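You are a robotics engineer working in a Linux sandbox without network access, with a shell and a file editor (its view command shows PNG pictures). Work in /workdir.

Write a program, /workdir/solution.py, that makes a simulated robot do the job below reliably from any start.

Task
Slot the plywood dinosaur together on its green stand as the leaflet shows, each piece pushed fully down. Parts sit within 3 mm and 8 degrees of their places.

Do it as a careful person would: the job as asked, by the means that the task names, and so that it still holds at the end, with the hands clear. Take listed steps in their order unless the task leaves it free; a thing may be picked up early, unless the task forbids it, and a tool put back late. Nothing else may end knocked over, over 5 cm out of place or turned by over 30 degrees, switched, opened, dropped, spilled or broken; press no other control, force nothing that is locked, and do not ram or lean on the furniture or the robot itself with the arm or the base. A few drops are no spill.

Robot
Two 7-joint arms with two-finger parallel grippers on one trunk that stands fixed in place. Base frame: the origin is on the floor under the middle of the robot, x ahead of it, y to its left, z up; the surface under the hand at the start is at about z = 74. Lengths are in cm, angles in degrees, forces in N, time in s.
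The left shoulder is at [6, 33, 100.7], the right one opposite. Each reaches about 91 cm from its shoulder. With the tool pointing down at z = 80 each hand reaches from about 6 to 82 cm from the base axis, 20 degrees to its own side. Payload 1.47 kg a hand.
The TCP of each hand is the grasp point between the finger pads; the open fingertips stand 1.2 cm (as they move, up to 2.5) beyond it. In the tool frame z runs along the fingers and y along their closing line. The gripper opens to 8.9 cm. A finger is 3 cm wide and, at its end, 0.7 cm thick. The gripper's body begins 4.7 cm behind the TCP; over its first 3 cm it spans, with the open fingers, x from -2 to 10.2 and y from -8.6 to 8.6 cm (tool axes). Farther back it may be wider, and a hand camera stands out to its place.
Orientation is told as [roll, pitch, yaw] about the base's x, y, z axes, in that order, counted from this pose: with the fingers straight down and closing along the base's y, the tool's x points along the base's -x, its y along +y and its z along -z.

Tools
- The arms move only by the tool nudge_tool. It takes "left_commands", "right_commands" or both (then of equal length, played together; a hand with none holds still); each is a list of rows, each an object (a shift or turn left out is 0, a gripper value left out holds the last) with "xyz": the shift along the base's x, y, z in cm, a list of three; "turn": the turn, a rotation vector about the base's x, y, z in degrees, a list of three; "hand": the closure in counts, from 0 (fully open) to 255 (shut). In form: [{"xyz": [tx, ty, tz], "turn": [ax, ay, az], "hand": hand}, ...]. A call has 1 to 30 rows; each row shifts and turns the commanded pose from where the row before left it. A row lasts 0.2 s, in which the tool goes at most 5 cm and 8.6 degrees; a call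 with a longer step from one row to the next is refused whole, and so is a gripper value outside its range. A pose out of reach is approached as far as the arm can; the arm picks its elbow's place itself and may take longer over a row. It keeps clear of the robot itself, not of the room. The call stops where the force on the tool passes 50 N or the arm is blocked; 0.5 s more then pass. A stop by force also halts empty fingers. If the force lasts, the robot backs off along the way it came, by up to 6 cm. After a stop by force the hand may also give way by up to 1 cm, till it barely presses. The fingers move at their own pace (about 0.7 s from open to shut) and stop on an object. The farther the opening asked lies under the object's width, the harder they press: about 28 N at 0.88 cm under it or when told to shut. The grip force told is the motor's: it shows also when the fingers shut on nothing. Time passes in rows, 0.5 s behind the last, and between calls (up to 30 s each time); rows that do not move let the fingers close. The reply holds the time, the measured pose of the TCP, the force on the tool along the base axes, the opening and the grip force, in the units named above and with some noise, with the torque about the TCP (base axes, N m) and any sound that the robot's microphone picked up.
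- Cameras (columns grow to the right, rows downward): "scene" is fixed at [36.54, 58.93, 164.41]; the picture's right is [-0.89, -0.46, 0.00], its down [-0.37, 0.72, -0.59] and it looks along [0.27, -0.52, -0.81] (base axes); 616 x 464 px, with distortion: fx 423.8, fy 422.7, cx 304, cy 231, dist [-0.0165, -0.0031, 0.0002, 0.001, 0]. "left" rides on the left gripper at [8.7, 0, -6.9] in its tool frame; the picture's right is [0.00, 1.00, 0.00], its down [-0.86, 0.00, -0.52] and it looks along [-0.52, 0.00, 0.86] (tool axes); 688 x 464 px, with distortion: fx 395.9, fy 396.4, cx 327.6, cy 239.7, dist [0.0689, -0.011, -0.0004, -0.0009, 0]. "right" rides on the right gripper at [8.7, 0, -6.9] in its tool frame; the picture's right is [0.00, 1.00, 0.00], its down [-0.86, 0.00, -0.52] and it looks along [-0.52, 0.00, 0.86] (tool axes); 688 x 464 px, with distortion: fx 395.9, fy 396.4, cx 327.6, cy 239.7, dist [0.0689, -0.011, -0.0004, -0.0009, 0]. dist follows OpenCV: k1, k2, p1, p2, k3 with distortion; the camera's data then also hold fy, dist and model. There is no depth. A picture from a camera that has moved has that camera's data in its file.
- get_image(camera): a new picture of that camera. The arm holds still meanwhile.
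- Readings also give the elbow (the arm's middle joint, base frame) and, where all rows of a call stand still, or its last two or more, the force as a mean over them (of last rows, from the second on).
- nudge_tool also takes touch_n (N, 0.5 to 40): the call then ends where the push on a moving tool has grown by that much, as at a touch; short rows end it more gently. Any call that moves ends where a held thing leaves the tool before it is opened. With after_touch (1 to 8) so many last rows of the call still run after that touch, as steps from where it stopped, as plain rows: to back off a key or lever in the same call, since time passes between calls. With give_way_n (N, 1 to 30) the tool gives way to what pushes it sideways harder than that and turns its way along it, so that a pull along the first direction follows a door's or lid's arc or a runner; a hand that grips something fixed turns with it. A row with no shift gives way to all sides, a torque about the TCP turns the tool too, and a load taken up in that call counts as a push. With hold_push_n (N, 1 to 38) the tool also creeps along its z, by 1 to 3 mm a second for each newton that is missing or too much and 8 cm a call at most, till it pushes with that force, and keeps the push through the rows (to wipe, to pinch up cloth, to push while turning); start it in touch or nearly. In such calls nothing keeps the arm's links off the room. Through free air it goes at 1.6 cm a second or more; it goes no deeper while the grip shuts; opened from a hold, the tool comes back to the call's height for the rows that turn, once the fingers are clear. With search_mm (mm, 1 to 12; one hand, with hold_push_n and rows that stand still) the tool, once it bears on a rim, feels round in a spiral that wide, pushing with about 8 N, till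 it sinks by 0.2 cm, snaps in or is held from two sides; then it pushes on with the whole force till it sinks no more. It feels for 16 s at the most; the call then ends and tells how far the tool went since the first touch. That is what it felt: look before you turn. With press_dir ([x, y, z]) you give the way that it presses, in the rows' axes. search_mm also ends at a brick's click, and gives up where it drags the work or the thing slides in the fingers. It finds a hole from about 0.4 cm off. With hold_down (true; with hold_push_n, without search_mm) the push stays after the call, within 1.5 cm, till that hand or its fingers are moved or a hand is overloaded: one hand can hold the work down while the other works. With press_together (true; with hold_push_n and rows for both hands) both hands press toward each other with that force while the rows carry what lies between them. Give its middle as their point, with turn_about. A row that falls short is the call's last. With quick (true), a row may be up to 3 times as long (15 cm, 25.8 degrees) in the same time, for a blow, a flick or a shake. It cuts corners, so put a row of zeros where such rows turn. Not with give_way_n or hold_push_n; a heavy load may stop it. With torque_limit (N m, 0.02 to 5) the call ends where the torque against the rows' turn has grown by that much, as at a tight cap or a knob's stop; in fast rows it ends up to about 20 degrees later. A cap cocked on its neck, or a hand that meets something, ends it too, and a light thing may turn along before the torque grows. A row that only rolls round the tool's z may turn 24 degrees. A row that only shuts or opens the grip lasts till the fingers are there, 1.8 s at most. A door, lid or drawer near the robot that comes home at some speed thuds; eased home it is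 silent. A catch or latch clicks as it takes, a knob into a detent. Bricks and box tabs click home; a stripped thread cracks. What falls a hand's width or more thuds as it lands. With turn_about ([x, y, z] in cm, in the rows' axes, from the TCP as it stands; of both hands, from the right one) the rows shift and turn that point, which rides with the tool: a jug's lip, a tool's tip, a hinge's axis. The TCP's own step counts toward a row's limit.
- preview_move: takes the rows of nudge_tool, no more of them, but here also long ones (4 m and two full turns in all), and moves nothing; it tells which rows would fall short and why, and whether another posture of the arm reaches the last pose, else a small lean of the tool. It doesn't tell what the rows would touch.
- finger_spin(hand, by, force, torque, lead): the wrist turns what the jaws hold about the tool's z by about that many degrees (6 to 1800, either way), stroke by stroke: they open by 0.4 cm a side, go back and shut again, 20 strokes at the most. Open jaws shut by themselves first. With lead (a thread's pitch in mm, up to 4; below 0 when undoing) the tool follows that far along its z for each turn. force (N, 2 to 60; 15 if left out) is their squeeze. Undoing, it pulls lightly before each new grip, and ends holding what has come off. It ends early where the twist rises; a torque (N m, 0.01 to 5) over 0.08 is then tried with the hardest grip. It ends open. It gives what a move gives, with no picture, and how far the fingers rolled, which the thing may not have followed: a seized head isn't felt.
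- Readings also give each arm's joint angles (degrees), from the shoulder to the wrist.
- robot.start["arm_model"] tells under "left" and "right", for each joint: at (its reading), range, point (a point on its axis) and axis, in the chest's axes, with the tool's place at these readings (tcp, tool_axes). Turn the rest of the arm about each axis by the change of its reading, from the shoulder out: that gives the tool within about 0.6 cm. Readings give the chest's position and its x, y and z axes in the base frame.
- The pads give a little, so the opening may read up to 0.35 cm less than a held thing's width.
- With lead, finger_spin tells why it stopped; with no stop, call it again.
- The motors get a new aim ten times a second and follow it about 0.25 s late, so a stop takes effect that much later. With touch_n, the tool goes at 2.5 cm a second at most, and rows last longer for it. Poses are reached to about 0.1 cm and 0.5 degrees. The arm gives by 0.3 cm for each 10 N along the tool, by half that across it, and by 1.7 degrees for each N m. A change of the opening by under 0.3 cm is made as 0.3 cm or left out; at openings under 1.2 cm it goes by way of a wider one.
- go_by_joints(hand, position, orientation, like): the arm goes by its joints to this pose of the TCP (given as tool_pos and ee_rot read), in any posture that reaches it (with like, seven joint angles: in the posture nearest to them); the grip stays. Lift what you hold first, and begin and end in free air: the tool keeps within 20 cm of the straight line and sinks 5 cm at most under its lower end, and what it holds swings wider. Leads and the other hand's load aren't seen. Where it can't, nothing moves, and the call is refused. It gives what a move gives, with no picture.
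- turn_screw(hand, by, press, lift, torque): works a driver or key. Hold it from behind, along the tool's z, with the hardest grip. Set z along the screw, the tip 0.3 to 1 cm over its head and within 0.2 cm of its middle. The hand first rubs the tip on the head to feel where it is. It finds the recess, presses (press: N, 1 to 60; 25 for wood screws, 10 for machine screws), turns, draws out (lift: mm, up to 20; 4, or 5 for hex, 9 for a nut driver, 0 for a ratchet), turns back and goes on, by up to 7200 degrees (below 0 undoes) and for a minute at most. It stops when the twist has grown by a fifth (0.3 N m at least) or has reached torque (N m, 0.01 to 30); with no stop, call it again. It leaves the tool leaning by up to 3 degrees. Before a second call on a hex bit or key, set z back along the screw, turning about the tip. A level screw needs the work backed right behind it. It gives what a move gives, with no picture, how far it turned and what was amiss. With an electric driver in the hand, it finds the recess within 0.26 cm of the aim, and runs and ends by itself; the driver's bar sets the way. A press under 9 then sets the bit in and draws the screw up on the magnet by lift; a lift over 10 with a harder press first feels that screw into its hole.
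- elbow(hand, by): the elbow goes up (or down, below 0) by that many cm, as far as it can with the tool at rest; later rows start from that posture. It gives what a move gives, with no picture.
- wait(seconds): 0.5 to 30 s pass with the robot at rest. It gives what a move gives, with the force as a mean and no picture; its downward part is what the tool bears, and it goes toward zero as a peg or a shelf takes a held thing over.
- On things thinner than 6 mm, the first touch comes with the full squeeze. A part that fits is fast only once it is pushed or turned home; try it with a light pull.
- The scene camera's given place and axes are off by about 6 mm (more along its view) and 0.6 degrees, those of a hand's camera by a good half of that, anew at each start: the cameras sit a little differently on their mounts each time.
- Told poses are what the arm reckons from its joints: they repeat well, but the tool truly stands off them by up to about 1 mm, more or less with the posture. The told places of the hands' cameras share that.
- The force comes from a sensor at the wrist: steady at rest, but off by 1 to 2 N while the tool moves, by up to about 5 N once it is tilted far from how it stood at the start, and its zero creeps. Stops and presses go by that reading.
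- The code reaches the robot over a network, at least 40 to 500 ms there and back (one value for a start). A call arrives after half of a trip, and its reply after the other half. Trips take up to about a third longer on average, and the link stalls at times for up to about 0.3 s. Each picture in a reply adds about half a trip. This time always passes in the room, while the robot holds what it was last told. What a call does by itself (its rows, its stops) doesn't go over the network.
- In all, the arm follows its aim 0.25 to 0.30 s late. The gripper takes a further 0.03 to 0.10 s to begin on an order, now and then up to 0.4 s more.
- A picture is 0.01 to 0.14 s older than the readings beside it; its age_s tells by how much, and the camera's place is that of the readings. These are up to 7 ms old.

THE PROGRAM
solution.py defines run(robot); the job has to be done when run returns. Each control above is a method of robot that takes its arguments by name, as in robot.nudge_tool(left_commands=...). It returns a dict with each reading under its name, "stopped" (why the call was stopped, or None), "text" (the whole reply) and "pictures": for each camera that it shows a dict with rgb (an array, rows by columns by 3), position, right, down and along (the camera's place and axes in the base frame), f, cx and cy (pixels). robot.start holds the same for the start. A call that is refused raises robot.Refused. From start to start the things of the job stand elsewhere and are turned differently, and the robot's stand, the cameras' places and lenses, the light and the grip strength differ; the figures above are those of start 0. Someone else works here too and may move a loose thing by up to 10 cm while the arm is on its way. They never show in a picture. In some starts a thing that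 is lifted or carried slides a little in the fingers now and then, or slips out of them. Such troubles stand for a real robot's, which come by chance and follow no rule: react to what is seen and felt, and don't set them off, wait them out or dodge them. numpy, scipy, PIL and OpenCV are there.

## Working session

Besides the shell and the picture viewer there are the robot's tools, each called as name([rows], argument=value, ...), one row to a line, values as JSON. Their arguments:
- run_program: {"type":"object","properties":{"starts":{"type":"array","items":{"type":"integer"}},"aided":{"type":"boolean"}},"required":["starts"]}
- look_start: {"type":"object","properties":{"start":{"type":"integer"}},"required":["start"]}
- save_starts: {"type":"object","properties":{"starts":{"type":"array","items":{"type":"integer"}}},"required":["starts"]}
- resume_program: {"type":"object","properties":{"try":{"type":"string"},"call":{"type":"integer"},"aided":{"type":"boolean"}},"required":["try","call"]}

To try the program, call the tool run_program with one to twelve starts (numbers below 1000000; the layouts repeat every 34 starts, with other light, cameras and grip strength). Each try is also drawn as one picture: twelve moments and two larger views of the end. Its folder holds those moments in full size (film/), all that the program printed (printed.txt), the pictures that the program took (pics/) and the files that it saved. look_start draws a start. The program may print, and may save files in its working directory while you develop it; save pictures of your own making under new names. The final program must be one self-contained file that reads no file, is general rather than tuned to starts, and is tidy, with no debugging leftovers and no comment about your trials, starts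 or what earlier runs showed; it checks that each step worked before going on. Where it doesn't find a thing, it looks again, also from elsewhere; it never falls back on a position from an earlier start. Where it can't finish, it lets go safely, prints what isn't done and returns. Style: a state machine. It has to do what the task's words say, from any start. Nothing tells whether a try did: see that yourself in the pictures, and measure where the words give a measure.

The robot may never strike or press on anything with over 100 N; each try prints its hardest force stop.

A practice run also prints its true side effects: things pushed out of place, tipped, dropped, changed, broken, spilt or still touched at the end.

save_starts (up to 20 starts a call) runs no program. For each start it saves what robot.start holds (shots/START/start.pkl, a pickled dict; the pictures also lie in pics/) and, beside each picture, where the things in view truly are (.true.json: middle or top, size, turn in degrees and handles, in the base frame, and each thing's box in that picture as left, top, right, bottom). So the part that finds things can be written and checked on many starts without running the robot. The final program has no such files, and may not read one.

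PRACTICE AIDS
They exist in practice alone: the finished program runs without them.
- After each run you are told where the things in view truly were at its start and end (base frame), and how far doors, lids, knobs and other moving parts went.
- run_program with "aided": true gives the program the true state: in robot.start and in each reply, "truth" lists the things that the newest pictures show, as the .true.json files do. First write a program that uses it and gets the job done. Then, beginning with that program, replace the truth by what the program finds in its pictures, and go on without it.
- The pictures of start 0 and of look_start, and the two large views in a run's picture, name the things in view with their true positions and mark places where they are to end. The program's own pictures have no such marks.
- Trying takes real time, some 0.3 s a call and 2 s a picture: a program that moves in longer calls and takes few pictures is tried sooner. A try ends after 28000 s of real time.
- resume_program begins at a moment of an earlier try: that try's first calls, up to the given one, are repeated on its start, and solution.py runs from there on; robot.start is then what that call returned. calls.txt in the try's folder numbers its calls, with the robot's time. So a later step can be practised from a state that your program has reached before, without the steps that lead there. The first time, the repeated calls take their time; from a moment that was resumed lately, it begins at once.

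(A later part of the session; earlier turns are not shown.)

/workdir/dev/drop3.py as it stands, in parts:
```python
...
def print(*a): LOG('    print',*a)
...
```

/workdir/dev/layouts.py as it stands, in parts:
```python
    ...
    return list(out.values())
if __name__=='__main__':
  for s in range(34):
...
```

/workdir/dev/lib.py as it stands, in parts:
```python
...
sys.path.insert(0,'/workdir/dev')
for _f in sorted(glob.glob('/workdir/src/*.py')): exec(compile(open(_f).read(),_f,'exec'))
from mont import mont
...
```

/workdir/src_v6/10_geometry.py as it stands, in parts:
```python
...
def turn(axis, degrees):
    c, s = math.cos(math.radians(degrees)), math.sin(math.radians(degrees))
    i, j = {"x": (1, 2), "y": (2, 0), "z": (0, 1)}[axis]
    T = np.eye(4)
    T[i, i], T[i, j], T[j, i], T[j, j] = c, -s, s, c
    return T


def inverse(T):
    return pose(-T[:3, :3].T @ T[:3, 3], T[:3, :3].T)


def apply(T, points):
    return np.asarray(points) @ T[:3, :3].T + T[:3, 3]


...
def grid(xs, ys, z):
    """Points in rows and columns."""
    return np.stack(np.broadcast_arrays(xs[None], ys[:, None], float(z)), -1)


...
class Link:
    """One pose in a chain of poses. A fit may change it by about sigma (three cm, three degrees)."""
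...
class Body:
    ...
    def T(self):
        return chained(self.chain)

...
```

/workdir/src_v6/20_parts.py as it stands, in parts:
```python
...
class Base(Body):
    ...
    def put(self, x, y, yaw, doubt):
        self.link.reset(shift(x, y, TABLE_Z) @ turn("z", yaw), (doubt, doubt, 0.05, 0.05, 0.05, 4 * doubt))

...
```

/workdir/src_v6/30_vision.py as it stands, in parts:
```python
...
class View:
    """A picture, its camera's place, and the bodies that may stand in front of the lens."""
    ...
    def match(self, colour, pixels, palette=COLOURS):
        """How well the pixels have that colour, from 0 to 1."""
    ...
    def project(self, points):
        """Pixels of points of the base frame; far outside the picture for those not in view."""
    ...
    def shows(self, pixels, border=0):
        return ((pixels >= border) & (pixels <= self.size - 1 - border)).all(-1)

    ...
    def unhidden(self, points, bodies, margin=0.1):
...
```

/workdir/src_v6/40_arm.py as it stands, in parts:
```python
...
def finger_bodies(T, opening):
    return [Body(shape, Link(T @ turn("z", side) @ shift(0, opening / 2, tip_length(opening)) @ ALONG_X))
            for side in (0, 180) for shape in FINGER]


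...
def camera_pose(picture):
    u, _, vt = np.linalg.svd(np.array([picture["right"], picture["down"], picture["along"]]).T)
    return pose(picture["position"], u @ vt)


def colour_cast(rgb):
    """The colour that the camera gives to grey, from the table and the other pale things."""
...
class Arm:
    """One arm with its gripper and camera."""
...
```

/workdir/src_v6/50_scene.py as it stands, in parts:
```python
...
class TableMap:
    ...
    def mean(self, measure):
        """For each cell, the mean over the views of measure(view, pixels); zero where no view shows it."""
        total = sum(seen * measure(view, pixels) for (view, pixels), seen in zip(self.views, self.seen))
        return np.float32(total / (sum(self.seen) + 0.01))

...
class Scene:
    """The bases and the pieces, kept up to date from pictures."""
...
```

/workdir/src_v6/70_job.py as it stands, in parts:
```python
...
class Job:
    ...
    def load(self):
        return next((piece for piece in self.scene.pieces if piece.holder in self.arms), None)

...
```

View /workdir/view/final_ends.png

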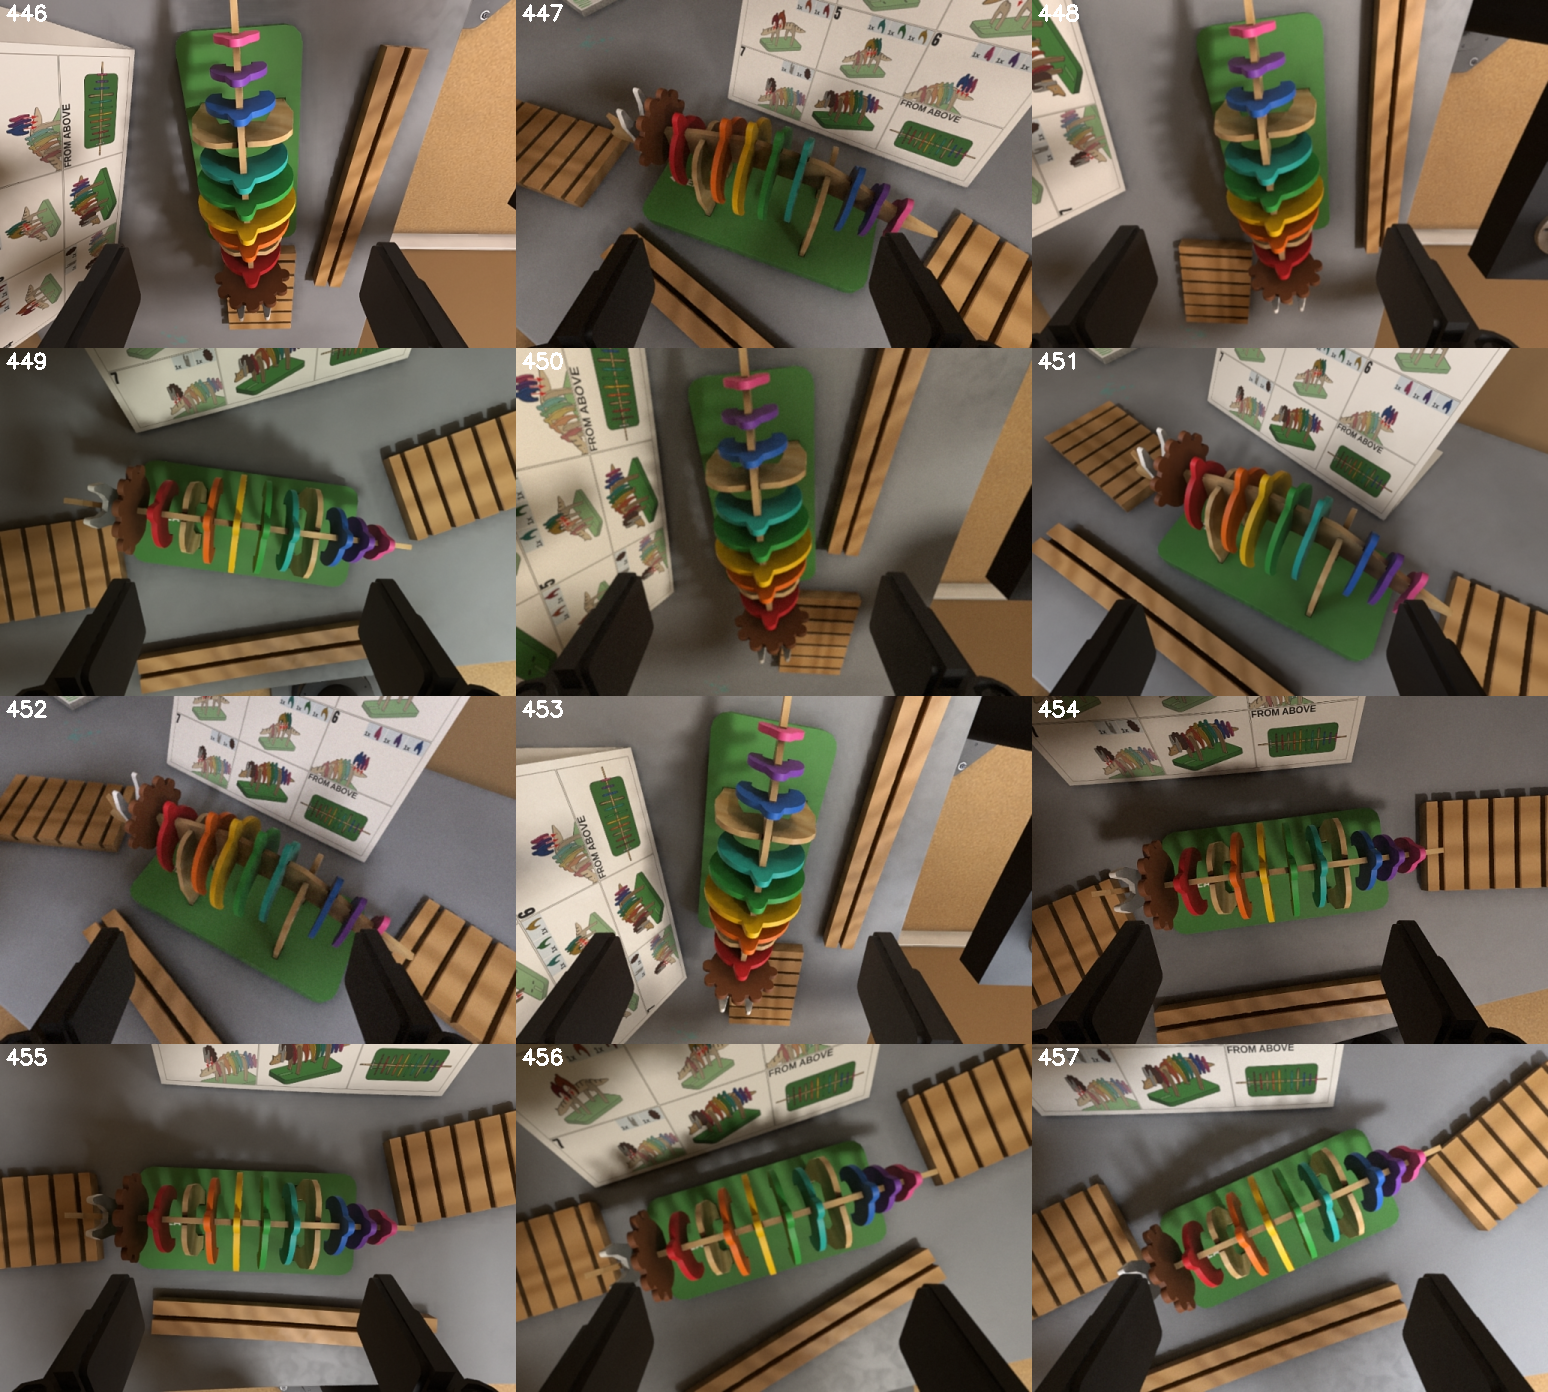

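run_program(starts=[458,459,460,461,462,463,464,465,466,467,468,469])

```text
start 458: the program ran to its end; ended at 1875 s after 1239 calls; force stops 0; side effects: none; picture: runs/037_start458/film.png
truly, at the start (base frame, cm): dinosaur stand middle [57.2, 30.8, 75.3], turned -85.0 degrees; dinosaur backbone middle [42.5, 40.6, 78.8], turned -86.0 degrees; front legs piece middle [68.3, 60.1, 82.1], turned -74.0 degrees; hind legs piece middle [68.3, 0.9, 82.2], turned -98.0 degrees; dinosaur rib middle [70.2, 53.4, 79.6], turned -74.0 degrees; dinosaur rib middle [67.3, 63.5, 80.3], turned -74.0 degrees; dinosaur rib middle [67.3, -6.0, 80.7], turned -98.0 degrees; dinosaur rib middle [69.3, 7.9, 80.5], turned -98.0 degrees; dinosaur rib middle [69.2, 56.8, 80.0], turned -74.0 degrees; dinosaur rib middle [66.8, -9.5, 79.1], turned -98.0 degrees; dinosaur rib middle [65.4, 70.2, 78.6], turned -74.0 degrees; dinosaur rib middle [68.8, 4.4, 78.1], turned -98.0 degrees; neck frill middle [67.8, -2.5, 79.0], turned -98.0 degrees; horns piece middle [66.3, 66.8, 78.8], turned -74.0 degrees; grooved batten middle [42.5, 40.5, 75.1], turned -86.0 degrees; slotted parts block middle [68.1, -0.8, 75.1], turned -98.0 degrees
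truly, at the end (base frame, cm): dinosaur stand middle [57.2, 30.8, 75.3], turned -85.0 degrees; dinosaur backbone middle [42.5, 40.6, 78.8], turned -86.0 degrees; front legs piece middle [53.3, 22.6, 76.9], turned 9.0 degrees; hind legs piece middle [68.3, 0.9, 82.2], turned -98.0 degrees; dinosaur rib middle [70.2, 53.4, 79.6], turned -74.0 degrees; dinosaur rib middle [67.3, 63.5, 80.3], turned -74.0 degrees; dinosaur rib middle [67.3, -6.0, 80.7], turned -98.0 degrees; dinosaur rib middle [69.3, 7.9, 80.5], turned -98.0 degrees; dinosaur rib middle [69.2, 56.8, 80.0], turned -74.0 degrees; dinosaur rib middle [65.4, 70.2, 78.6], turned -74.0 degrees; dinosaur rib middle [68.8, 4.4, 78.1], turned -98.0 degrees; neck frill middle [67.8, -2.5, 79.0], turned -98.0 degrees; horns piece middle [66.3, 66.8, 78.8], turned -74.0 degrees; slotted parts block middle [67.8, 61.8, 75.1], turned -74.0 degrees; grooved batten middle [42.5, 40.5, 75.1], turned -86.0 degrees
Setback: the front legs does not go in.
Setback: the front legs does not go in.
Setback: the front legs does not go in.
Setback: the front legs does not go in.
Setback: the front legs does not go in.
Setback: the front legs does not go in.
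Setback: the front legs does not go in.
Setback: the front legs does not go in.
Setback: the front legs does not go in.
Not mounted: front legs, hind legs, backbone, orange rib, red rib, teal rib, green rib, yellow rib, pink rib, purple rib, blue rib, horns, frill.

start 459: the program ran to its end; ended at 913 s after 548 calls; force stops 0; side effects: none; picture: runs/037_start459/film.png
truly, at the start (base frame, cm): dinosaur stand middle [59.6, 30.0, 75.3], turned -99.0 degrees; dinosaur backbone middle [38.0, 30.1, 78.8], turned -98.0 degrees; front legs piece middle [55.1, 62.6, 82.1], turned -117.0 degrees; hind legs piece middle [63.5, 1.8, 82.2], turned -96.0 degrees; dinosaur rib middle [52.0, 56.3, 79.6], turned -117.0 degrees; dinosaur rib middle [56.7, 65.7, 80.3], turned -117.0 degrees; dinosaur rib middle [62.8, -5.2, 80.7], turned -96.0 degrees; dinosaur rib middle [64.2, 8.8, 80.5], turned -96.0 degrees; dinosaur rib middle [53.5, 59.4, 80.0], turned -117.0 degrees; dinosaur rib middle [62.5, -8.6, 79.1], turned -96.0 degrees; dinosaur rib middle [59.8, 72.0, 78.6], turned -117.0 degrees; dinosaur rib middle [63.8, 5.3, 78.1], turned -96.0 degrees; neck frill middle [63.1, -1.7, 79.0], turned -96.0 degrees; horns piece middle [58.2, 68.9, 78.8], turned -117.0 degrees; grooved batten middle [38.0, 29.9, 75.1], turned -98.0 degrees; slotted parts block middle [63.3, 0.1, 75.1], turned -96.0 degrees
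truly, at the end (base frame, cm): dinosaur stand middle [59.6, 30.0, 75.3], turned -99.0 degrees; dinosaur backbone middle [59.7, 30.2, 87.2], turned -99.0 degrees; front legs piece middle [60.6, 36.5, 82.1], turned -99.0 degrees; hind legs piece middle [58.5, 22.7, 82.2], turned -99.0 degrees; dinosaur rib middle [61.1, 39.3, 86.9], turned -99.0 degrees; dinosaur rib middle [60.3, 33.8, 87.7], turned -98.0 degrees; dinosaur rib middle [59.8, 31.0, 87.8], turned -99.0 degrees; dinosaur rib middle [59.4, 28.3, 87.8], turned -98.0 degrees; dinosaur rib middle [59.0, 25.5, 88.1], turned -99.0 degrees; dinosaur rib middle [58.1, 20.0, 87.1], turned -99.0 degrees; dinosaur rib middle [57.7, 17.2, 86.1], turned -99.0 degrees; dinosaur rib middle [57.3, 14.4, 85.2], turned -99.0 degrees; neck frill middle [61.5, 42.1, 88.6], turned -99.0 degrees; horns piece middle [61.9, 44.9, 88.0], turned -99.0 degrees; slotted parts block middle [55.9, 64.1, 75.1], turned -117.0 degrees; dinosaur leaflet middle [81.4, 34.3, 87.3], turned -90.0 degrees
Setback: the piece slipped out of the left hand.
Setback: the left hand met something on its way down.
All pieces are mounted.

start 460: the program ran to its end; ended at 816 s after 505 calls; force stops 0; side effects: none; picture: runs/037_start460/film.png
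truly, at the start (base frame, cm): dinosaur stand middle [58.3, 21.8, 75.3], turned -88.0 degrees; dinosaur backbone middle [45.7, 18.3, 78.8], turned -92.0 degrees; front legs piece middle [63.4, 52.0, 82.1], turned -102.0 degrees; hind legs piece middle [60.8, -13.4, 82.2], turned -63.0 degrees; dinosaur rib middle [62.0, 45.2, 79.6], turned -102.0 degrees; dinosaur rib middle [64.1, 55.5, 80.3], turned -102.0 degrees; dinosaur rib middle [64.0, -19.6, 80.7], turned -63.0 degrees; dinosaur rib middle [57.6, -7.2, 80.5], turned -63.0 degrees; dinosaur rib middle [62.7, 48.6, 80.0], turned -102.0 degrees; dinosaur rib middle [65.6, -22.7, 79.1], turned -63.0 degrees; dinosaur rib middle [65.6, 62.3, 78.6], turned -102.0 degrees; dinosaur rib middle [59.2, -10.3, 78.1], turned -63.0 degrees; neck frill middle [62.4, -16.5, 79.0], turned -63.0 degrees; horns piece middle [64.8, 58.9, 78.8], turned -102.0 degrees; grooved batten middle [45.7, 18.1, 75.1], turned -92.0 degrees; slotted parts block middle [61.6, -14.9, 75.1], turned -63.0 degrees
truly, at the end (base frame, cm): dinosaur stand middle [58.3, 21.8, 75.3], turned -88.0 degrees; dinosaur backbone middle [58.4, 22.0, 87.2], turned -89.0 degrees; front legs piece middle [58.2, 28.4, 82.1], turned -88.0 degrees; hind legs piece middle [58.5, 14.4, 82.2], turned -88.0 degrees; dinosaur rib middle [58.1, 31.2, 86.9], turned -88.0 degrees; dinosaur rib middle [58.3, 25.6, 87.7], turned -89.0 degrees; dinosaur rib middle [58.3, 22.8, 87.8], turned 91.0 degrees; dinosaur rib middle [58.4, 20.0, 87.8], turned -88.0 degrees; dinosaur rib middle [58.5, 17.2, 88.1], turned -89.0 degrees; dinosaur rib middle [58.6, 11.6, 87.1], turned -89.0 degrees; dinosaur rib middle [58.7, 8.8, 86.1], turned -89.0 degrees; dinosaur rib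 middle [58.8, 6.0, 85.2], turned -89.0 degrees; neck frill middle [58.1, 34.0, 88.6], turned -88.0 degrees; horns piece middle [58.0, 36.8, 88.0], turned -89.0 degrees; slotted parts block middle [63.8, 53.7, 75.1], turned -102.0 degrees
All pieces are mounted.

start 461: the program ran to its end; ended at 750 s after 477 calls; force stops 0; side effects: none; picture: runs/037_start461/film.png
truly, at the start (base frame, cm): dinosaur stand middle [65.0, 10.7, 75.3], turned -96.0 degrees; dinosaur backbone middle [45.6, 17.1, 78.8], turned -94.0 degrees; front legs piece middle [66.1, 41.0, 82.1], turned -76.0 degrees; hind legs piece middle [63.6, -21.9, 82.2], turned -72.0 degrees; dinosaur rib middle [67.8, 34.2, 79.6], turned -76.0 degrees; dinosaur rib middle [65.3, 44.4, 80.3], turned -76.0 degrees; dinosaur rib middle [65.8, -28.6, 80.7], turned -72.0 degrees; dinosaur rib middle [61.5, -15.3, 80.5], turned -72.0 degrees; dinosaur rib middle [67.0, 37.6, 80.0], turned -76.0 degrees; dinosaur rib middle [66.9, -31.9, 79.1], turned -72.0 degrees; dinosaur rib middle [63.7, 51.3, 78.6], turned -76.0 degrees; dinosaur rib middle [62.6, -18.6, 78.1], turned -72.0 degrees; neck frill middle [64.7, -25.3, 79.0], turned -72.0 degrees; horns piece middle [64.4, 47.8, 78.8], turned -76.0 degrees; slotted parts block middle [64.2, -23.6, 75.1], turned -72.0 degrees; grooved batten middle [45.6, 16.9, 75.1], turned -94.0 degrees
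truly, at the end (base frame, cm): dinosaur stand middle [65.0, 10.7, 75.3], turned -96.0 degrees; dinosaur backbone middle [65.0, 10.9, 87.2], turned -96.0 degrees; front legs piece middle [65.7, 17.3, 82.1], turned -96.0 degrees; hind legs piece middle [64.2, 3.4, 82.2], turned -96.0 degrees; dinosaur rib middle [66.1, 20.1, 86.9], turned -96.0 degrees; dinosaur rib middle [65.4, 14.6, 87.7], turned -96.0 degrees; dinosaur rib middle [65.1, 11.7, 87.8], turned -96.0 degrees; dinosaur rib middle [64.8, 9.0, 87.8], turned -96.0 degrees; dinosaur rib middle [64.5, 6.2, 88.1], turned -96.0 degrees; dinosaur rib middle [63.9, 0.6, 87.1], turned -97.0 degrees; dinosaur rib middle [63.6, -2.2, 86.1], turned -97.0 degrees; dinosaur rib middle [63.3, -4.9, 85.2], turned -97.0 degrees; neck frill middle [66.4, 22.9, 88.6], turned 84.0 degrees; horns piece middle [66.7, 25.7, 88.0], turned -96.0 degrees; slotted parts block middle [65.7, 42.7, 75.1], turned -76.0 degrees
All pieces are mounted.

start 462: the program ran to its end; ended at 867 s after 445 calls; force stops 0; side effects: none; picture: runs/037_start462/film.png
truly, at the start (base frame, cm): dinosaur stand middle [63.3, 24.6, 75.3], turned -85.0 degrees; dinosaur backbone middle [40.5, 31.1, 78.8], turned -85.0 degrees; front legs piece middle [62.6, 56.2, 82.1], turned -64.0 degrees; hind legs piece middle [62.3, -4.7, 82.2], turned -68.0 degrees; dinosaur rib middle [65.7, 49.9, 79.6], turned -64.0 degrees; dinosaur rib middle [61.0, 59.4, 80.3], turned -64.0 degrees; dinosaur rib middle [64.9, -11.2, 80.7], turned -68.0 degrees; dinosaur rib middle [59.8, 1.8, 80.5], turned -68.0 degrees; dinosaur rib middle [64.1, 53.1, 80.0], turned -64.0 degrees; dinosaur rib middle [66.2, -14.5, 79.1], turned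 -68.0 degrees; dinosaur rib middle [58.0, 65.6, 78.6], turned -64.0 degrees; dinosaur rib middle [61.0, -1.5, 78.1], turned -68.0 degrees; neck frill middle [63.6, -8.0, 79.0], turned -68.0 degrees; horns piece middle [59.4, 62.5, 78.8], turned -64.0 degrees; grooved batten middle [40.5, 31.0, 75.1], turned -85.0 degrees; slotted parts block middle [63.0, -6.4, 75.1], turned -68.0 degrees
truly, at the end (base frame, cm): dinosaur stand middle [63.3, 24.6, 75.3], turned -85.0 degrees; dinosaur backbone middle [63.3, 24.8, 87.2], turned -85.0 degrees; front legs piece middle [62.8, 31.2, 82.1], turned -85.0 degrees; hind legs piece middle [63.9, 17.2, 82.2], turned -85.0 degrees; dinosaur rib middle [62.6, 34.0, 86.9], turned -86.0 degrees; dinosaur rib middle [63.0, 28.4, 87.7], turned -85.0 degrees; dinosaur rib middle [63.3, 25.6, 87.8], turned -85.0 degrees; dinosaur rib middle [63.5, 22.8, 87.8], turned -85.0 degrees; dinosaur rib middle [63.7, 20.0, 88.1], turned -85.0 degrees; dinosaur rib middle [64.1, 14.5, 87.1], turned -86.0 degrees; dinosaur rib middle [64.4, 11.7, 86.1], turned -85.0 degrees; dinosaur rib middle [64.6, 8.9, 85.2], turned -85.0 degrees; neck frill middle [62.4, 36.8, 88.6], turned -85.0 degrees; horns piece middle [62.2, 39.6, 88.0], turned -85.0 degrees; slotted parts block middle [61.8, 57.8, 75.1], turned -64.0 degrees; grooved batten middle [40.5, 31.0, 75.1], turned -85.0 degrees
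All pieces are mounted.

start 463: the program ran to its end; ended at 825 s after 473 calls; force stops 0; side effects: none; picture: runs/037_start463/film.png
truly, at the start (base frame, cm): dinosaur stand middle [70.6, 16.2, 75.3], turned -87.0 degrees; dinosaur backbone middle [50.3, 19.4, 78.8], turned -84.0 degrees; front legs piece middle [67.9, 47.9, 82.1], turned -94.0 degrees; hind legs piece middle [62.6, -14.5, 82.2], turned -92.0 degrees; dinosaur rib middle [67.4, 40.9, 79.6], turned -94.0 degrees; dinosaur rib middle [68.1, 51.4, 80.3], turned -94.0 degrees; dinosaur rib middle [62.4, -21.5, 80.7], turned -92.0 degrees; dinosaur rib middle [62.9, -7.5, 80.5], turned -92.0 degrees; dinosaur rib middle [67.6, 44.4, 80.0], turned -94.0 degrees; dinosaur rib middle [62.2, -25.0, 79.1], turned -92.0 degrees; dinosaur rib middle [68.6, 58.4, 78.6], turned -94.0 degrees; dinosaur rib middle [62.8, -11.0, 78.1], turned -92.0 degrees; neck frill middle [62.5, -18.0, 79.0], turned -92.0 degrees; horns piece middle [68.3, 54.9, 78.8], turned -94.0 degrees; grooved batten middle [50.4, 19.3, 75.1], turned -84.0 degrees; slotted parts block middle [62.6, -16.3, 75.1], turned -92.0 degrees
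truly, at the end (base frame, cm): dinosaur stand middle [70.6, 16.2, 75.3], turned -87.0 degrees; dinosaur backbone middle [70.6, 16.4, 87.2], turned -87.0 degrees; front legs piece middle [70.3, 22.8, 82.1], turned -87.0 degrees; hind legs piece middle [71.0, 8.8, 82.2], turned -87.0 degrees; dinosaur rib middle [70.2, 25.6, 86.9], turned -87.0 degrees; dinosaur rib middle [70.5, 20.0, 87.7], turned -87.0 degrees; dinosaur rib middle [70.6, 17.2, 87.8], turned 93.0 degrees; dinosaur rib middle [70.7, 14.4, 87.8], turned -87.0 degrees; dinosaur rib middle [70.9, 11.6, 88.1], turned -87.0 degrees; dinosaur rib middle [71.1, 6.0, 87.1], turned -87.0 degrees; dinosaur rib middle [71.2, 3.2, 86.1], turned -87.0 degrees; dinosaur rib middle [71.4, 0.4, 85.2], turned -87.0 degrees; neck frill middle [70.1, 28.4, 88.6], turned -87.0 degrees; horns piece middle [70.0, 31.2, 88.0], turned -87.0 degrees; slotted parts block middle [68.0, 49.7, 75.1], turned -94.0 degrees
All pieces are mounted.

start 464: the program ran to its end; ended at 820 s after 529 calls; force stops 0; side effects: none; picture: runs/037_start464/film.png
truly, at the start (base frame, cm): dinosaur stand middle [70.1, 15.5, 75.3], turned 132.0 degrees; dinosaur backbone middle [46.1, 7.6, 78.8], turned -92.0 degrees; front legs piece middle [63.1, 44.9, 82.1], turned -104.0 degrees; hind legs piece middle [71.9, -13.8, 82.2], turned -99.0 degrees; dinosaur rib middle [61.4, 38.1, 79.6], turned -104.0 degrees; dinosaur rib middle [64.0, 48.3, 80.3], turned -104.0 degrees; dinosaur rib middle [70.8, -20.7, 80.7], turned -99.0 degrees; dinosaur rib middle [73.0, -6.9, 80.5], turned -99.0 degrees; dinosaur rib middle [62.3, 41.5, 80.0], turned -104.0 degrees; dinosaur rib middle [70.3, -24.2, 79.1],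 turned -99.0 degrees; dinosaur rib middle [65.7, 55.1, 78.6], turned -104.0 degrees; dinosaur rib middle [72.4, -10.4, 78.1], turned -99.0 degrees; neck frill middle [71.3, -17.3, 79.0], turned -99.0 degrees; horns piece middle [64.8, 51.7, 78.8], turned -104.0 degrees; grooved batten middle [46.1, 7.5, 75.1], turned -92.0 degrees; slotted parts block middle [71.6, -15.5, 75.1], turned -99.0 degrees
truly, at the end (base frame, cm): dinosaur stand middle [70.1, 15.5, 75.3], turned 132.0 degrees; dinosaur backbone middle [70.2, 15.4, 87.2], turned 133.0 degrees; front legs piece middle [74.6, 10.7, 82.1], turned -48.0 degrees; hind legs piece middle [65.1, 21.0, 82.2], turned -48.0 degrees; dinosaur rib middle [76.5, 8.6, 86.9], turned -47.0 degrees; dinosaur rib middle [72.7, 12.8, 87.7], turned -48.0 degrees; dinosaur rib middle [70.8, 14.8, 87.8], turned -47.0 degrees; dinosaur rib middle [68.9, 16.9, 87.8], turned -47.0 degrees; dinosaur rib middle [67.0, 18.9, 88.1], turned -48.0 degrees; dinosaur rib middle [63.2, 23.1, 87.1], turned 133.0 degrees; dinosaur rib middle [61.4, 25.1, 86.1], turned -48.0 degrees; dinosaur rib middle [59.4, 27.2, 85.2], turned 133.0 degrees; neck frill middle [78.4, 6.6, 88.6], turned -48.0 degrees; horns piece middle [80.3, 4.5, 88.0], turned 133.0 degrees; slotted parts block middle [63.6, 46.6, 75.1], turned -104.0 degrees
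All pieces are mounted.

start 465: the program ran to its end; ended at 683 s after 447 calls; force stops 0; side effects: none; picture: runs/037_start465/film.png
truly, at the start (base frame, cm): dinosaur stand middle [57.5, 20.9, 75.3], turned -91.0 degrees; dinosaur backbone middle [40.1, 25.4, 78.8], turned -89.0 degrees; front legs piece middle [54.8, 52.3, 82.1], turned -96.0 degrees; hind legs piece middle [62.6, -9.6, 82.2], turned -76.0 degrees; dinosaur rib middle [54.1, 45.4, 79.6], turned -96.0 degrees; dinosaur rib middle [55.2, 55.8, 80.3], turned -96.0 degrees; dinosaur rib middle [64.3, -16.4, 80.7], turned -76.0 degrees; dinosaur rib middle [60.9, -2.8, 80.5], turned -76.0 degrees; dinosaur rib middle [54.4, 48.8, 80.0], turned -96.0 degrees; dinosaur rib middle [65.2, -19.8, 79.1], turned -76.0 degrees; dinosaur rib middle [55.9, 62.8, 78.6], turned -96.0 degrees; dinosaur rib middle [61.7, -6.2, 78.1], turned -76.0 degrees; neck frill middle [63.5, -13.0, 79.0], turned -76.0 degrees; horns piece middle [55.5, 59.3, 78.8], turned -96.0 degrees; slotted parts block middle [55.0, 54.1, 75.1], turned -96.0 degrees; slotted parts block middle [63.0, -11.3, 75.1], turned -76.0 degrees
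truly, at the end (base frame, cm): dinosaur stand middle [57.5, 20.9, 75.3], turned -91.0 degrees; dinosaur backbone middle [57.5, 21.1, 87.2], turned -91.0 degrees; front legs piece middle [57.6, 27.5, 82.1], turned -91.0 degrees; hind legs piece middle [57.4, 13.5, 82.2], turned -91.0 degrees; dinosaur rib middle [57.6, 30.3, 86.9], turned -91.0 degrees; dinosaur rib middle [57.5, 24.7, 87.7], turned -91.0 degrees; dinosaur rib middle [57.5, 21.9, 87.8], turned -91.0 degrees; dinosaur rib middle [57.5, 19.1, 87.8], turned -91.0 degrees; dinosaur rib middle [57.4, 16.3, 88.1], turned -91.0 degrees; dinosaur rib middle [57.3, 10.7, 87.1], turned -91.0 degrees; dinosaur rib middle [57.3, 7.9, 86.1], turned -91.0 degrees; dinosaur rib middle [57.3, 5.1, 85.2], turned -91.0 degrees; neck frill middle [57.6, 33.1, 88.6], turned -90.0 degrees; horns piece middle [57.7, 35.9, 88.0], turned -91.0 degrees; slotted parts block middle [55.0, 54.1, 75.1], turned -96.0 degrees
All pieces are mounted.

start 466: the program ran to its end; ended at 720 s after 458 calls; force stops 0; side effects: none; picture: runs/037_start466/film.png
truly, at the start (base frame, cm): dinosaur stand middle [67.6, 9.4, 75.3], turned 120.0 degrees; dinosaur backbone middle [45.9, 8.5, 78.8], turned -89.0 degrees; front legs piece middle [58.7, 42.4, 82.1], turned -94.0 degrees; hind legs piece middle [61.7, -21.1, 82.2], turned -98.0 degrees; dinosaur rib middle [58.2, 35.4, 79.6], turned -94.0 degrees; dinosaur rib middle [59.0, 45.8, 80.3], turned -94.0 degrees; dinosaur rib middle [60.7, -28.0, 80.7], turned -98.0 degrees; dinosaur rib middle [62.7, -14.2, 80.5], turned -98.0 degrees; dinosaur rib middle [58.4, 38.9, 80.0], turned -94.0 degrees; dinosaur rib middle [60.2, -31.5, 79.1], turned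 -98.0 degrees; dinosaur rib middle [59.5, 52.8, 78.6], turned -94.0 degrees; dinosaur rib middle [62.2, -17.6, 78.1], turned -98.0 degrees; neck frill middle [61.2, -24.5, 79.0], turned -98.0 degrees; horns piece middle [59.1, 49.3, 78.8], turned -94.0 degrees; grooved batten middle [45.9, 8.4, 75.1], turned -89.0 degrees; slotted parts block middle [61.4, -22.8, 75.1], turned -98.0 degrees
truly, at the end (base frame, cm): dinosaur stand middle [67.6, 9.4, 75.3], turned 120.0 degrees; dinosaur backbone middle [67.7, 9.3, 87.2], turned 120.0 degrees; front legs piece middle [70.9, 3.7, 82.1], turned -60.0 degrees; hind legs piece middle [63.9, 15.8, 82.2], turned -60.0 degrees; dinosaur rib middle [72.4, 1.3, 86.9], turned -60.0 degrees; dinosaur rib middle [69.5, 6.1, 87.7], turned -58.0 degrees; dinosaur rib middle [68.1, 8.5, 87.8], turned -60.0 degrees; dinosaur rib middle [66.7, 11.0, 87.8], turned -60.0 degrees; dinosaur rib middle [65.3, 13.4, 88.1], turned -60.0 degrees; dinosaur rib middle [62.5, 18.2, 87.1], turned -60.0 degrees; dinosaur rib middle [61.1, 20.6, 86.1], turned -60.0 degrees; dinosaur rib middle [59.6, 23.0, 85.2], turned -60.0 degrees; neck frill middle [73.8, -1.1, 88.6], turned -60.0 degrees; horns piece middle [75.2, -3.5, 88.0], turned 120.0 degrees; slotted parts block middle [58.8, 44.1, 75.1], turned -94.0 degrees
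All pieces are mounted.

start 467: the program ran to its end; ended at 674 s after 438 calls; force stops 0; side effects: none; picture: runs/037_start467/film.png
truly, at the start (base frame, cm): dinosaur stand middle [57.9, 26.4, 75.3], turned -95.0 degrees; dinosaur backbone middle [34.9, 29.9, 78.8], turned -92.0 degrees; front legs piece middle [62.6, 56.2, 82.1], turned -104.0 degrees; hind legs piece middle [60.5, -3.2, 82.2], turned -57.0 degrees; dinosaur rib middle [60.9, 49.4, 79.6], turned -104.0 degrees; dinosaur rib middle [63.4, 59.6, 80.3], turned -104.0 degrees; dinosaur rib middle [64.4, -9.0, 80.7], turned -57.0 degrees; dinosaur rib middle [56.7, 2.6, 80.5], turned -57.0 degrees; dinosaur rib middle [61.7, 52.8, 80.0], turned -104.0 degrees; dinosaur rib middle [66.3, -12.0, 79.1], turned -57.0 degrees; dinosaur rib middle [65.1, 66.4, 78.6], turned -104.0 degrees; dinosaur rib middle [58.6, -0.3, 78.1], turned -57.0 degrees; neck frill middle [62.4, -6.1, 79.0], turned -57.0 degrees; horns piece middle [64.2, 63.0, 78.8], turned -104.0 degrees; grooved batten middle [34.9, 29.8, 75.1], turned -92.0 degrees; slotted parts block middle [61.5, -4.7, 75.1], turned -57.0 degrees
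truly, at the end (base frame, cm): dinosaur stand middle [57.9, 26.4, 75.3], turned -95.0 degrees; dinosaur backbone middle [58.0, 26.5, 87.2], turned -95.0 degrees; front legs piece middle [58.5, 33.0, 82.1], turned -95.0 degrees; hind legs piece middle [57.3, 19.0, 82.2], turned -95.0 degrees; dinosaur rib middle [58.8, 35.8, 86.9], turned -95.0 degrees; dinosaur rib middle [58.3, 30.2, 87.7], turned -95.0 degrees; dinosaur rib middle [58.0, 27.4, 87.8], turned -95.0 degrees; dinosaur rib middle [57.8, 24.6, 87.8], turned -95.0 degrees; dinosaur rib middle [57.6, 21.8, 88.1], turned -97.0 degrees; dinosaur rib middle [57.1, 16.2, 87.1], turned -95.0 degrees; dinosaur rib middle [56.8, 13.4, 86.1], turned -95.0 degrees; dinosaur rib middle [56.6, 10.7, 85.2], turned -95.0 degrees; neck frill middle [59.0, 38.6, 88.6], turned -95.0 degrees; horns piece middle [59.3, 41.3, 88.0], turned -95.0 degrees; slotted parts block middle [63.0, 57.9, 75.1], turned -104.0 degrees
All pieces are mounted.

start 468: the program ran to its end; ended at 722 s after 453 calls; force stops 0; side effects: none; picture: runs/037_start468/film.png
truly, at the start (base frame, cm): dinosaur stand middle [62.0, 20.5, 75.3], turned -99.0 degrees; dinosaur backbone middle [47.0, 19.9, 78.8], turned -90.0 degrees; front legs piece middle [61.5, 53.6, 82.1], turned -110.0 degrees; hind legs piece middle [65.8, -9.8, 82.2], turned -72.0 degrees; dinosaur rib middle [59.1, 47.1, 79.6], turned -110.0 degrees; dinosaur rib middle [62.7, 56.9, 80.3], turned -110.0 degrees; dinosaur rib middle [67.9, -16.4, 80.7], turned -72.0 degrees; dinosaur rib middle [63.6, -3.1, 80.5], turned -72.0 degrees; dinosaur rib middle [60.3, 50.4, 80.0], turned -110.0 degrees; dinosaur rib middle [69.0, -19.8, 79.1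], turned -72.0 degrees; dinosaur rib middle [65.1, 63.5, 78.6], turned -110.0 degrees; dinosaur rib middle [64.7, -6.4, 78.1], turned -72.0 degrees; neck frill middle [66.8, -13.1, 79.0], turned -72.0 degrees; horns piece middle [63.9, 60.2, 78.8], turned -110.0 degrees; grooved batten middle [47.0, 19.7, 75.1], turned -90.0 degrees; slotted parts block middle [66.3, -11.4, 75.1], turned -72.0 degrees
truly, at the end (base frame, cm): dinosaur stand middle [62.0, 20.5, 75.3], turned -99.0 degrees; dinosaur backbone middle [62.0, 20.7, 87.2], turned -99.0 degrees; front legs piece middle [63.0, 27.0, 82.1], turned -99.0 degrees; hind legs piece middle [60.8, 13.2, 82.2], turned -99.0 degrees; dinosaur rib middle [63.4, 29.8, 86.9], turned -99.0 degrees; dinosaur rib middle [62.6, 24.3, 87.7], turned -99.0 degrees; dinosaur rib middle [62.1, 21.5, 87.8], turned 81.0 degrees; dinosaur rib middle [61.7, 18.7, 87.8], turned -99.0 degrees; dinosaur rib middle [61.3, 16.0, 88.1], turned -99.0 degrees; dinosaur rib middle [60.4, 10.5, 87.1], turned -99.0 degrees; dinosaur rib middle [59.9, 7.7, 86.1], turned -99.0 degrees; dinosaur rib middle [59.5, 4.9, 85.2], turned -99.0 degrees; neck frill middle [63.8, 32.6, 88.6], turned -99.0 degrees; horns piece middle [64.3, 35.3, 88.0], turned -99.0 degrees; slotted parts block middle [62.1, 55.3, 75.1], turned -110.0 degrees
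All pieces are mounted.

start 469: the program ran to its end; ended at 785 s after 511 calls; force stops 0; side effects: none; picture: runs/037_start469/film.png
truly, at the start (base frame, cm): dinosaur stand middle [71.6, 23.9, 75.3], turned -100.0 degrees; dinosaur backbone middle [52.2, 33.6, 78.8], turned -91.0 degrees; front legs piece middle [69.1, 54.9, 82.1], turned -102.0 degrees; hind legs piece middle [68.8, -7.0, 82.2], turned -58.0 degrees; dinosaur rib middle [67.7, 48.0, 79.6], turned -102.0 degrees; dinosaur rib middle [69.8, 58.3, 80.3], turned -102.0 degrees; dinosaur rib middle [72.5, -12.9, 80.7], turned -58.0 degrees; dinosaur rib middle [65.1, -1.0, 80.5], turned -58.0 degrees; dinosaur rib middle [68.4, 51.4, 80.0], turned -102.0 degrees; dinosaur rib middle [74.4, -15.9, 79.1], turned -58.0 degrees; dinosaur rib middle [71.2, 65.2, 78.6], turned -102.0 degrees; dinosaur rib middle [67.0, -4.0, 78.1], turned -58.0 degrees; neck frill middle [70.7, -10.0, 79.0], turned -58.0 degrees; grooved batten middle [52.2, 33.4, 75.1], turned -91.0 degrees; slotted parts block middle [69.7, -8.5, 75.1], turned -58.0 degrees
truly, at the end (base frame, cm): dinosaur stand middle [71.7, 23.9, 75.3], turned -100.0 degrees; dinosaur backbone middle [71.7, 24.0, 87.2], turned -100.0 degrees; front legs piece middle [72.8, 30.4, 82.1], turned -100.0 degrees; hind legs piece middle [70.4, 16.6, 82.2], turned -100.0 degrees; dinosaur rib middle [73.2, 33.1, 86.9], turned -100.0 degrees; dinosaur rib middle [72.3, 27.6, 87.7], turned -99.0 degrees; dinosaur rib middle [71.8, 24.9, 87.8], turned 80.0 degrees; dinosaur rib middle [71.4, 22.1, 87.8], turned -100.0 degrees; dinosaur rib middle [70.9, 19.3, 88.1], turned -100.0 degrees; dinosaur rib middle [70.0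, 13.8, 87.1], turned -100.0 degrees; dinosaur rib middle [69.5, 11.0, 86.1], turned -100.0 degrees; dinosaur rib middle [69.0, 8.3, 85.2], turned -100.0 degrees; neck frill middle [73.7, 35.9, 88.6], turned -100.0 degrees; horns piece middle [74.1, 38.7, 88.0], turned -100.0 degrees; slotted parts block middle [69.4, 56.6, 75.1], turned -102.0 degrees; grooved batten middle [52.1, 33.4, 75.1], turned -91.0 degrees
All pieces are mounted.
```

```bash
cd /workdir && ls runs/037_start458/pics/*.png | sed 's/.*\///' | sort -n | head -50 | tr '\n' ' '; sed -n 85,135p runs/037_start458/calls.txt | tr '\n' ';'; cat runs/037_start458/pics/$(ls runs/037_start458/pics | grep json | sort -n | sed -n 6p); cat dev/st.py | head -40
```

```text
000_left.png 000_right.png 000_scene.png 008_right.png 010_right.png 014_left.png 016_left.png 019_left.png 021_left.png 024_left.png 026_left.png 029_left.png 031_left.png 034_left.png 036_left.png 039_left.png 041_left.png 044_left.png 046_left.png 049_left.png 051_left.png 055_right.png 058_right.png 060_right.png 063_right.png 069_left.png 079_left.png 085_left.png 086_right.png 109_left.png 110_right.png 133_left.png 134_right.png 153_left.png 157_left.png 158_right.png 162_right.png 165_right.png 167_right.png 169_right.png 171_right.png 173_right.png 176_right.png 185_right.png 188_right.png 190_right.png 192_right.png 194_right.png 197_right.png 201_left.png 85 165.8 s nudge_tool;86 166.8 s nudge_tool;87 168.3 s go_by_joints;88 169.3 s nudge_tool;89 169.6 s get_image;90 170.0 s get_image;91 172.0 s nudge_tool;92 173.0 s nudge_tool;93 174.6 s nudge_tool;94 176.0 s nudge_tool;95 177.1 s nudge_tool;96 178.8 s nudge_tool;97 179.8 s nudge_tool;98 181.5 s nudge_tool;99 182.5 s nudge_tool;100 184.2 s nudge_tool;101 185.2 s nudge_tool;102 187.1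 s nudge_tool;103 188.1 s nudge_tool;104 189.8 s nudge_tool;105 191.5 s nudge_tool;106 192.5 s nudge_tool;107 193.5 s nudge_tool;108 194.6 s nudge_tool;109 196.6 s go_by_joints;110 197.7 s nudge_tool;111 198.0 s get_image;112 198.4 s get_image;113 200.4 s nudge_tool;114 201.4 s nudge_tool;115 203.2 s nudge_tool;116 204.5 s nudge_tool;117 205.6 s nudge_tool;118 207.3 s nudge_tool;119 208.3 s nudge_tool;120 210.1 s nudge_tool;121 211.1 s nudge_tool;122 212.8 s nudge_tool;123 213.8 s nudge_tool;124 215.6 s nudge_tool;125 216.8 s nudge_tool;126 218.6 s nudge_tool;127 220.2 s nudge_tool;128 221.8 s nudge_tool;129 222.1 s get_image;130 223.2 s nudge_tool;131 225.7 s go_by_joints;132 226.0 s get_image;133 226.4 s get_image;134 228.3 s nudge_tool;135 230.9 s go_by_joints;{"position": [47.28, 24.96, 123.73], "right": [0.0033, -1.0, 0.0024], "down": [-0.9941, -0.0031, 0.1089], "along": [-0.1089, -0.0027, -0.9941], "f": 395.9, "cx": 327.6, "cy": 239.7, "fy": 396.4, "dist": [0.0689, -0.011, -0.0004, -0.0009, 0], "model": "radial", "age_s": 0.03}from dumps import *
import types,time
st=pickle.load(open('/workdir/shots/0/start.pkl','rb'))
def state(f):
    d=pickle.load(open(f,'rb')); j=Job(types.SimpleNamespace(start=st)); S=j.scene; Hs=S.bases+[S.table,*j.arms]
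    for b,pl in zip(S.bases,d['bases']): b.put(*pl,.5); b.found=True
    if d.get('leaflet'): S.leaflet.put(*d['leaflet'],.5); S.leaflet.found=True
    for a,(T,o,h) in zip(j.arms,d['arms']): a.link.reset(T,(0,)*6); a.opening=o; a.holding=h
    for p in list(S.pieces):
        if p.name in d['pieces']: i,T=d['pieces'][p.name]; p.attach(Hs[i],T,IN_GROOVE)
        elif p.name in d['lost']: p.last_seen=d['lost'][p.name]
        else: S.pieces.remove(p)
    V=[]
    for side,p,T,op in d['pics']:
        p=dict(p,rgb=cv2.imdecode(p['rgb'],1))
        V.append(View(p,(Link(camera_pose(p),(.06,)*6),Link(d['me'][side])),d['white'][side],finger_bodies(T,op)))
    S.backdrop={k:np.pad(v,((0,len(MAP_Y)-v.shape[0]),(0,len(MAP_X)-v.shape[1])),constant_values=True) for k,v in d['backdrop'].items()}; j.tried=d['tried']
    return d,j,S,V
```

```bash
cd /workdir && python3 - <<'P'
import cv2,numpy as np
ims=[]
for n in '016_left 039_left 079_left 085_left 086_right 110_right'.split():
    im=cv2.imread(f'runs/037_start458/pics/{n}.png'); cv2.putText(im,n,(5,20),0,.7,(255,255,255),2); ims.append(im)
cv2.imwrite('view/f458.png',np.vstack([np.hstack(ims[i:i+2]) for i in range(0,6,2)]))
P
```

```text
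(no output)
```

View /workdir/view/f458.png

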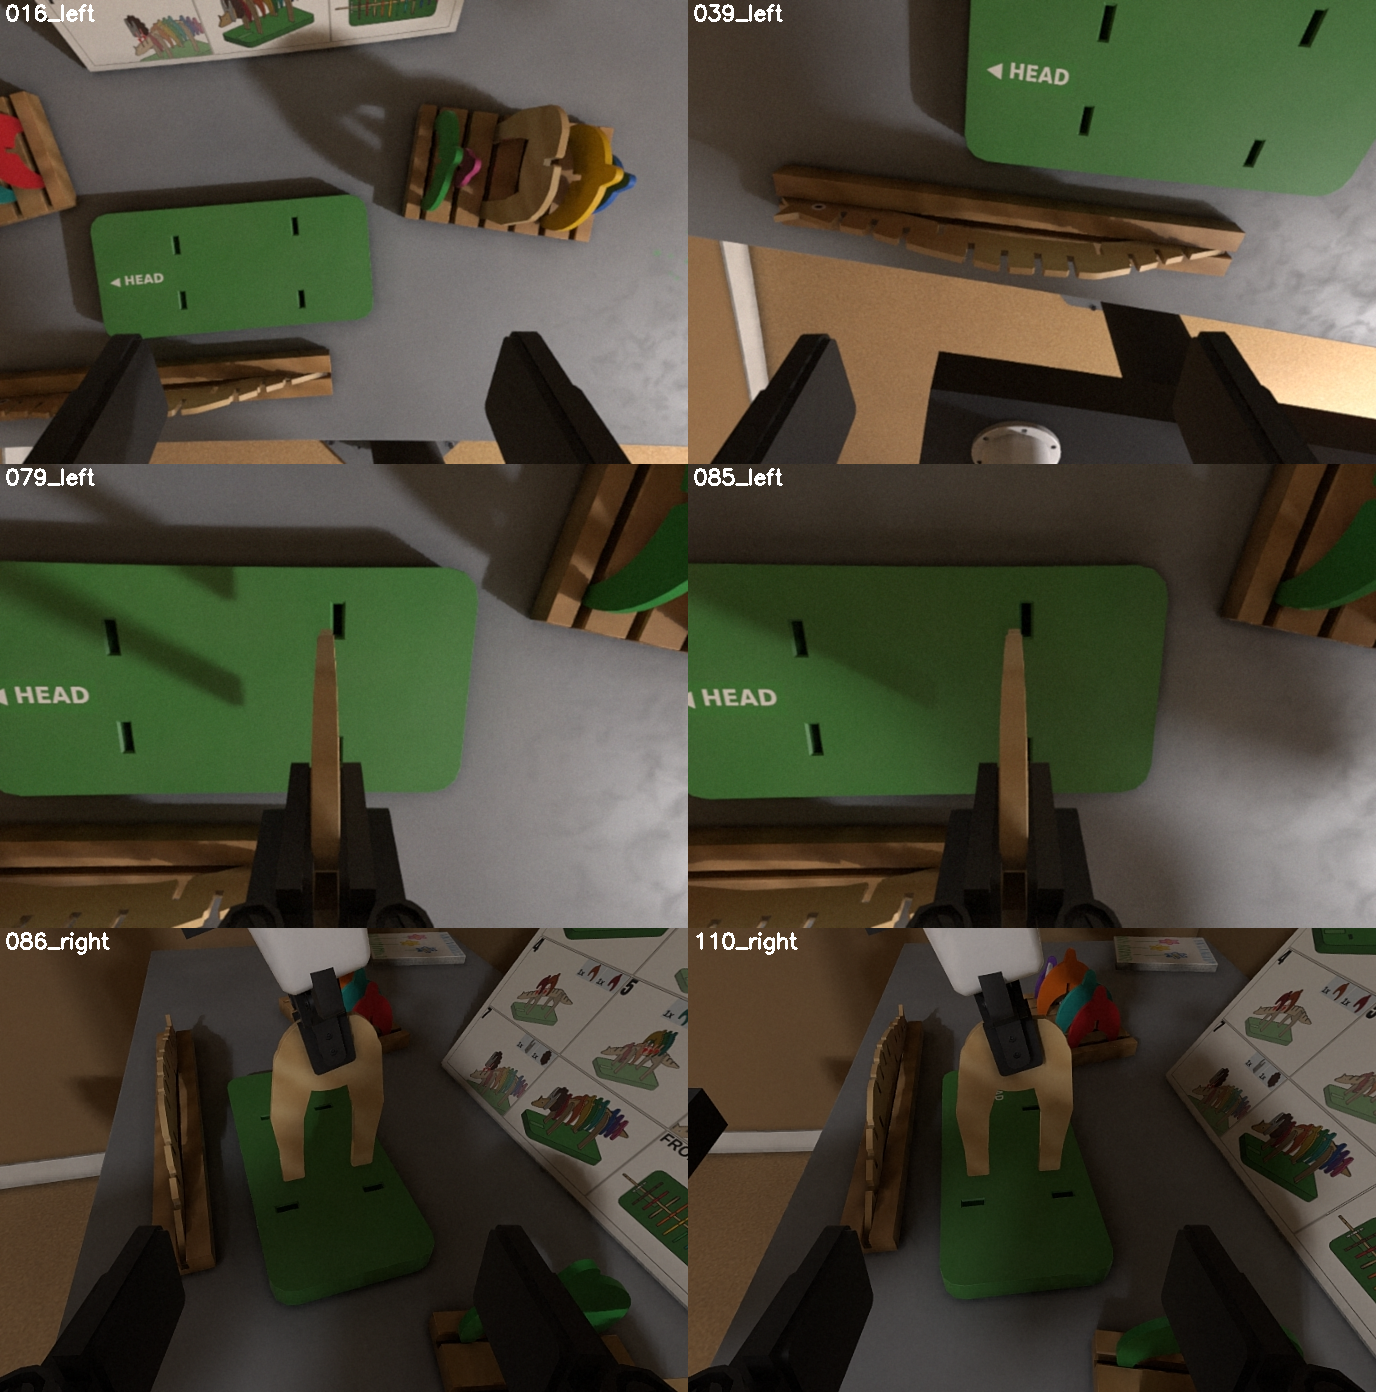

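```bash
cd /workdir && export OMP_NUM_THREADS=1 OPENBLAS_NUM_THREADS=1 && cat > dev/t_head.py <<'P'
import glob,json,sys,pickle
exec(''.join(open(f).read() for f in sorted(glob.glob('/workdir/src/*.py'))))
def pic(f):
    p=json.load(open(f[:-4]+'.json')); p['rgb']=cv2.imread(f)[:,:,::-1]; return p
import types
st=pickle.load(open('/workdir/shots/0/start.pkl','rb'))
MOUNT=Arm(types.SimpleNamespace(start=st),'left').mount
def views_of(d,a=0,b=6):
    fs=sorted(glob.glob(d+'/pics/*.png'),key=lambda p:int(p.split('/')[-1].split('_')[0]))[3:][a:b]
    white={s:colour_cast(pic(f'{d}/pics/000_{s}.png')['rgb']) for s in('left','right')}
    V=[]
    for f in fs:
        p=pic(f); T=camera_pose(p)
        v=View(p,(Link(T,(.06,)*6),Link(np.eye(4))),white[f.split('_')[-1][:-4]],finger_bodies(T@inverse(MOUNT),8.9)); v.name=f.split('/')[-1]; V.append(v)
    return V
if __name__=='__main__':
    V=views_of('runs/037_start458'); S=Scene(); S.stand.put(57.2,30.8,-85,1)
    patch=grid(np.arange(8.5,15,.1),np.arange(-1.5,1.5,.1),2.6)
    for v in V:
        o=[]
        for end in(180,0):
            pts=apply(S.stand.T@turn('z',end),patch).reshape(-1,3); px=v.project(pts); seen=v.shows(px)&v.unhidden(pts,[],.3)
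            o.append((round(seen.mean(),2),round(1-float(v.match('stand',px[None,seen]).mean()),2) if seen.any() else None))
        print(v.name,'head',*o[0],'tail',*o[1])
    ims=[cv2.resize(np.uint8(np.clip(v.rgb[:,:,::-1],0,255)),(459,309)) for v in V]
    cv2.imwrite('view/s458.png',np.vstack([np.hstack(ims[:3]),np.hstack(ims[3:])]))
P
python3 dev/t_head.py; ls -d runs/*/pics | wc -l; ls data | head; ls shots | wc -l
```

```text
008_right.png head 0.0 None tail 0.24 0.0
010_right.png head 0.0 None tail 1.0 0.0
014_left.png head 1.0 0.29 tail 1.0 0.0
016_left.png head 1.0 0.3 tail 1.0 0.0
019_left.png head 0.0 None tail 1.0 0.0
021_left.png head 1.0 0.32 tail 1.0 0.69
38
015_start32.pkl
016_start2.pkl
016_start3.pkl
017_start5.pkl
017_start6.pkl
017_start7.pkl
017_start8.pkl
017_start9.pkl
018_start1.pkl
020_start14.pkl
34
```

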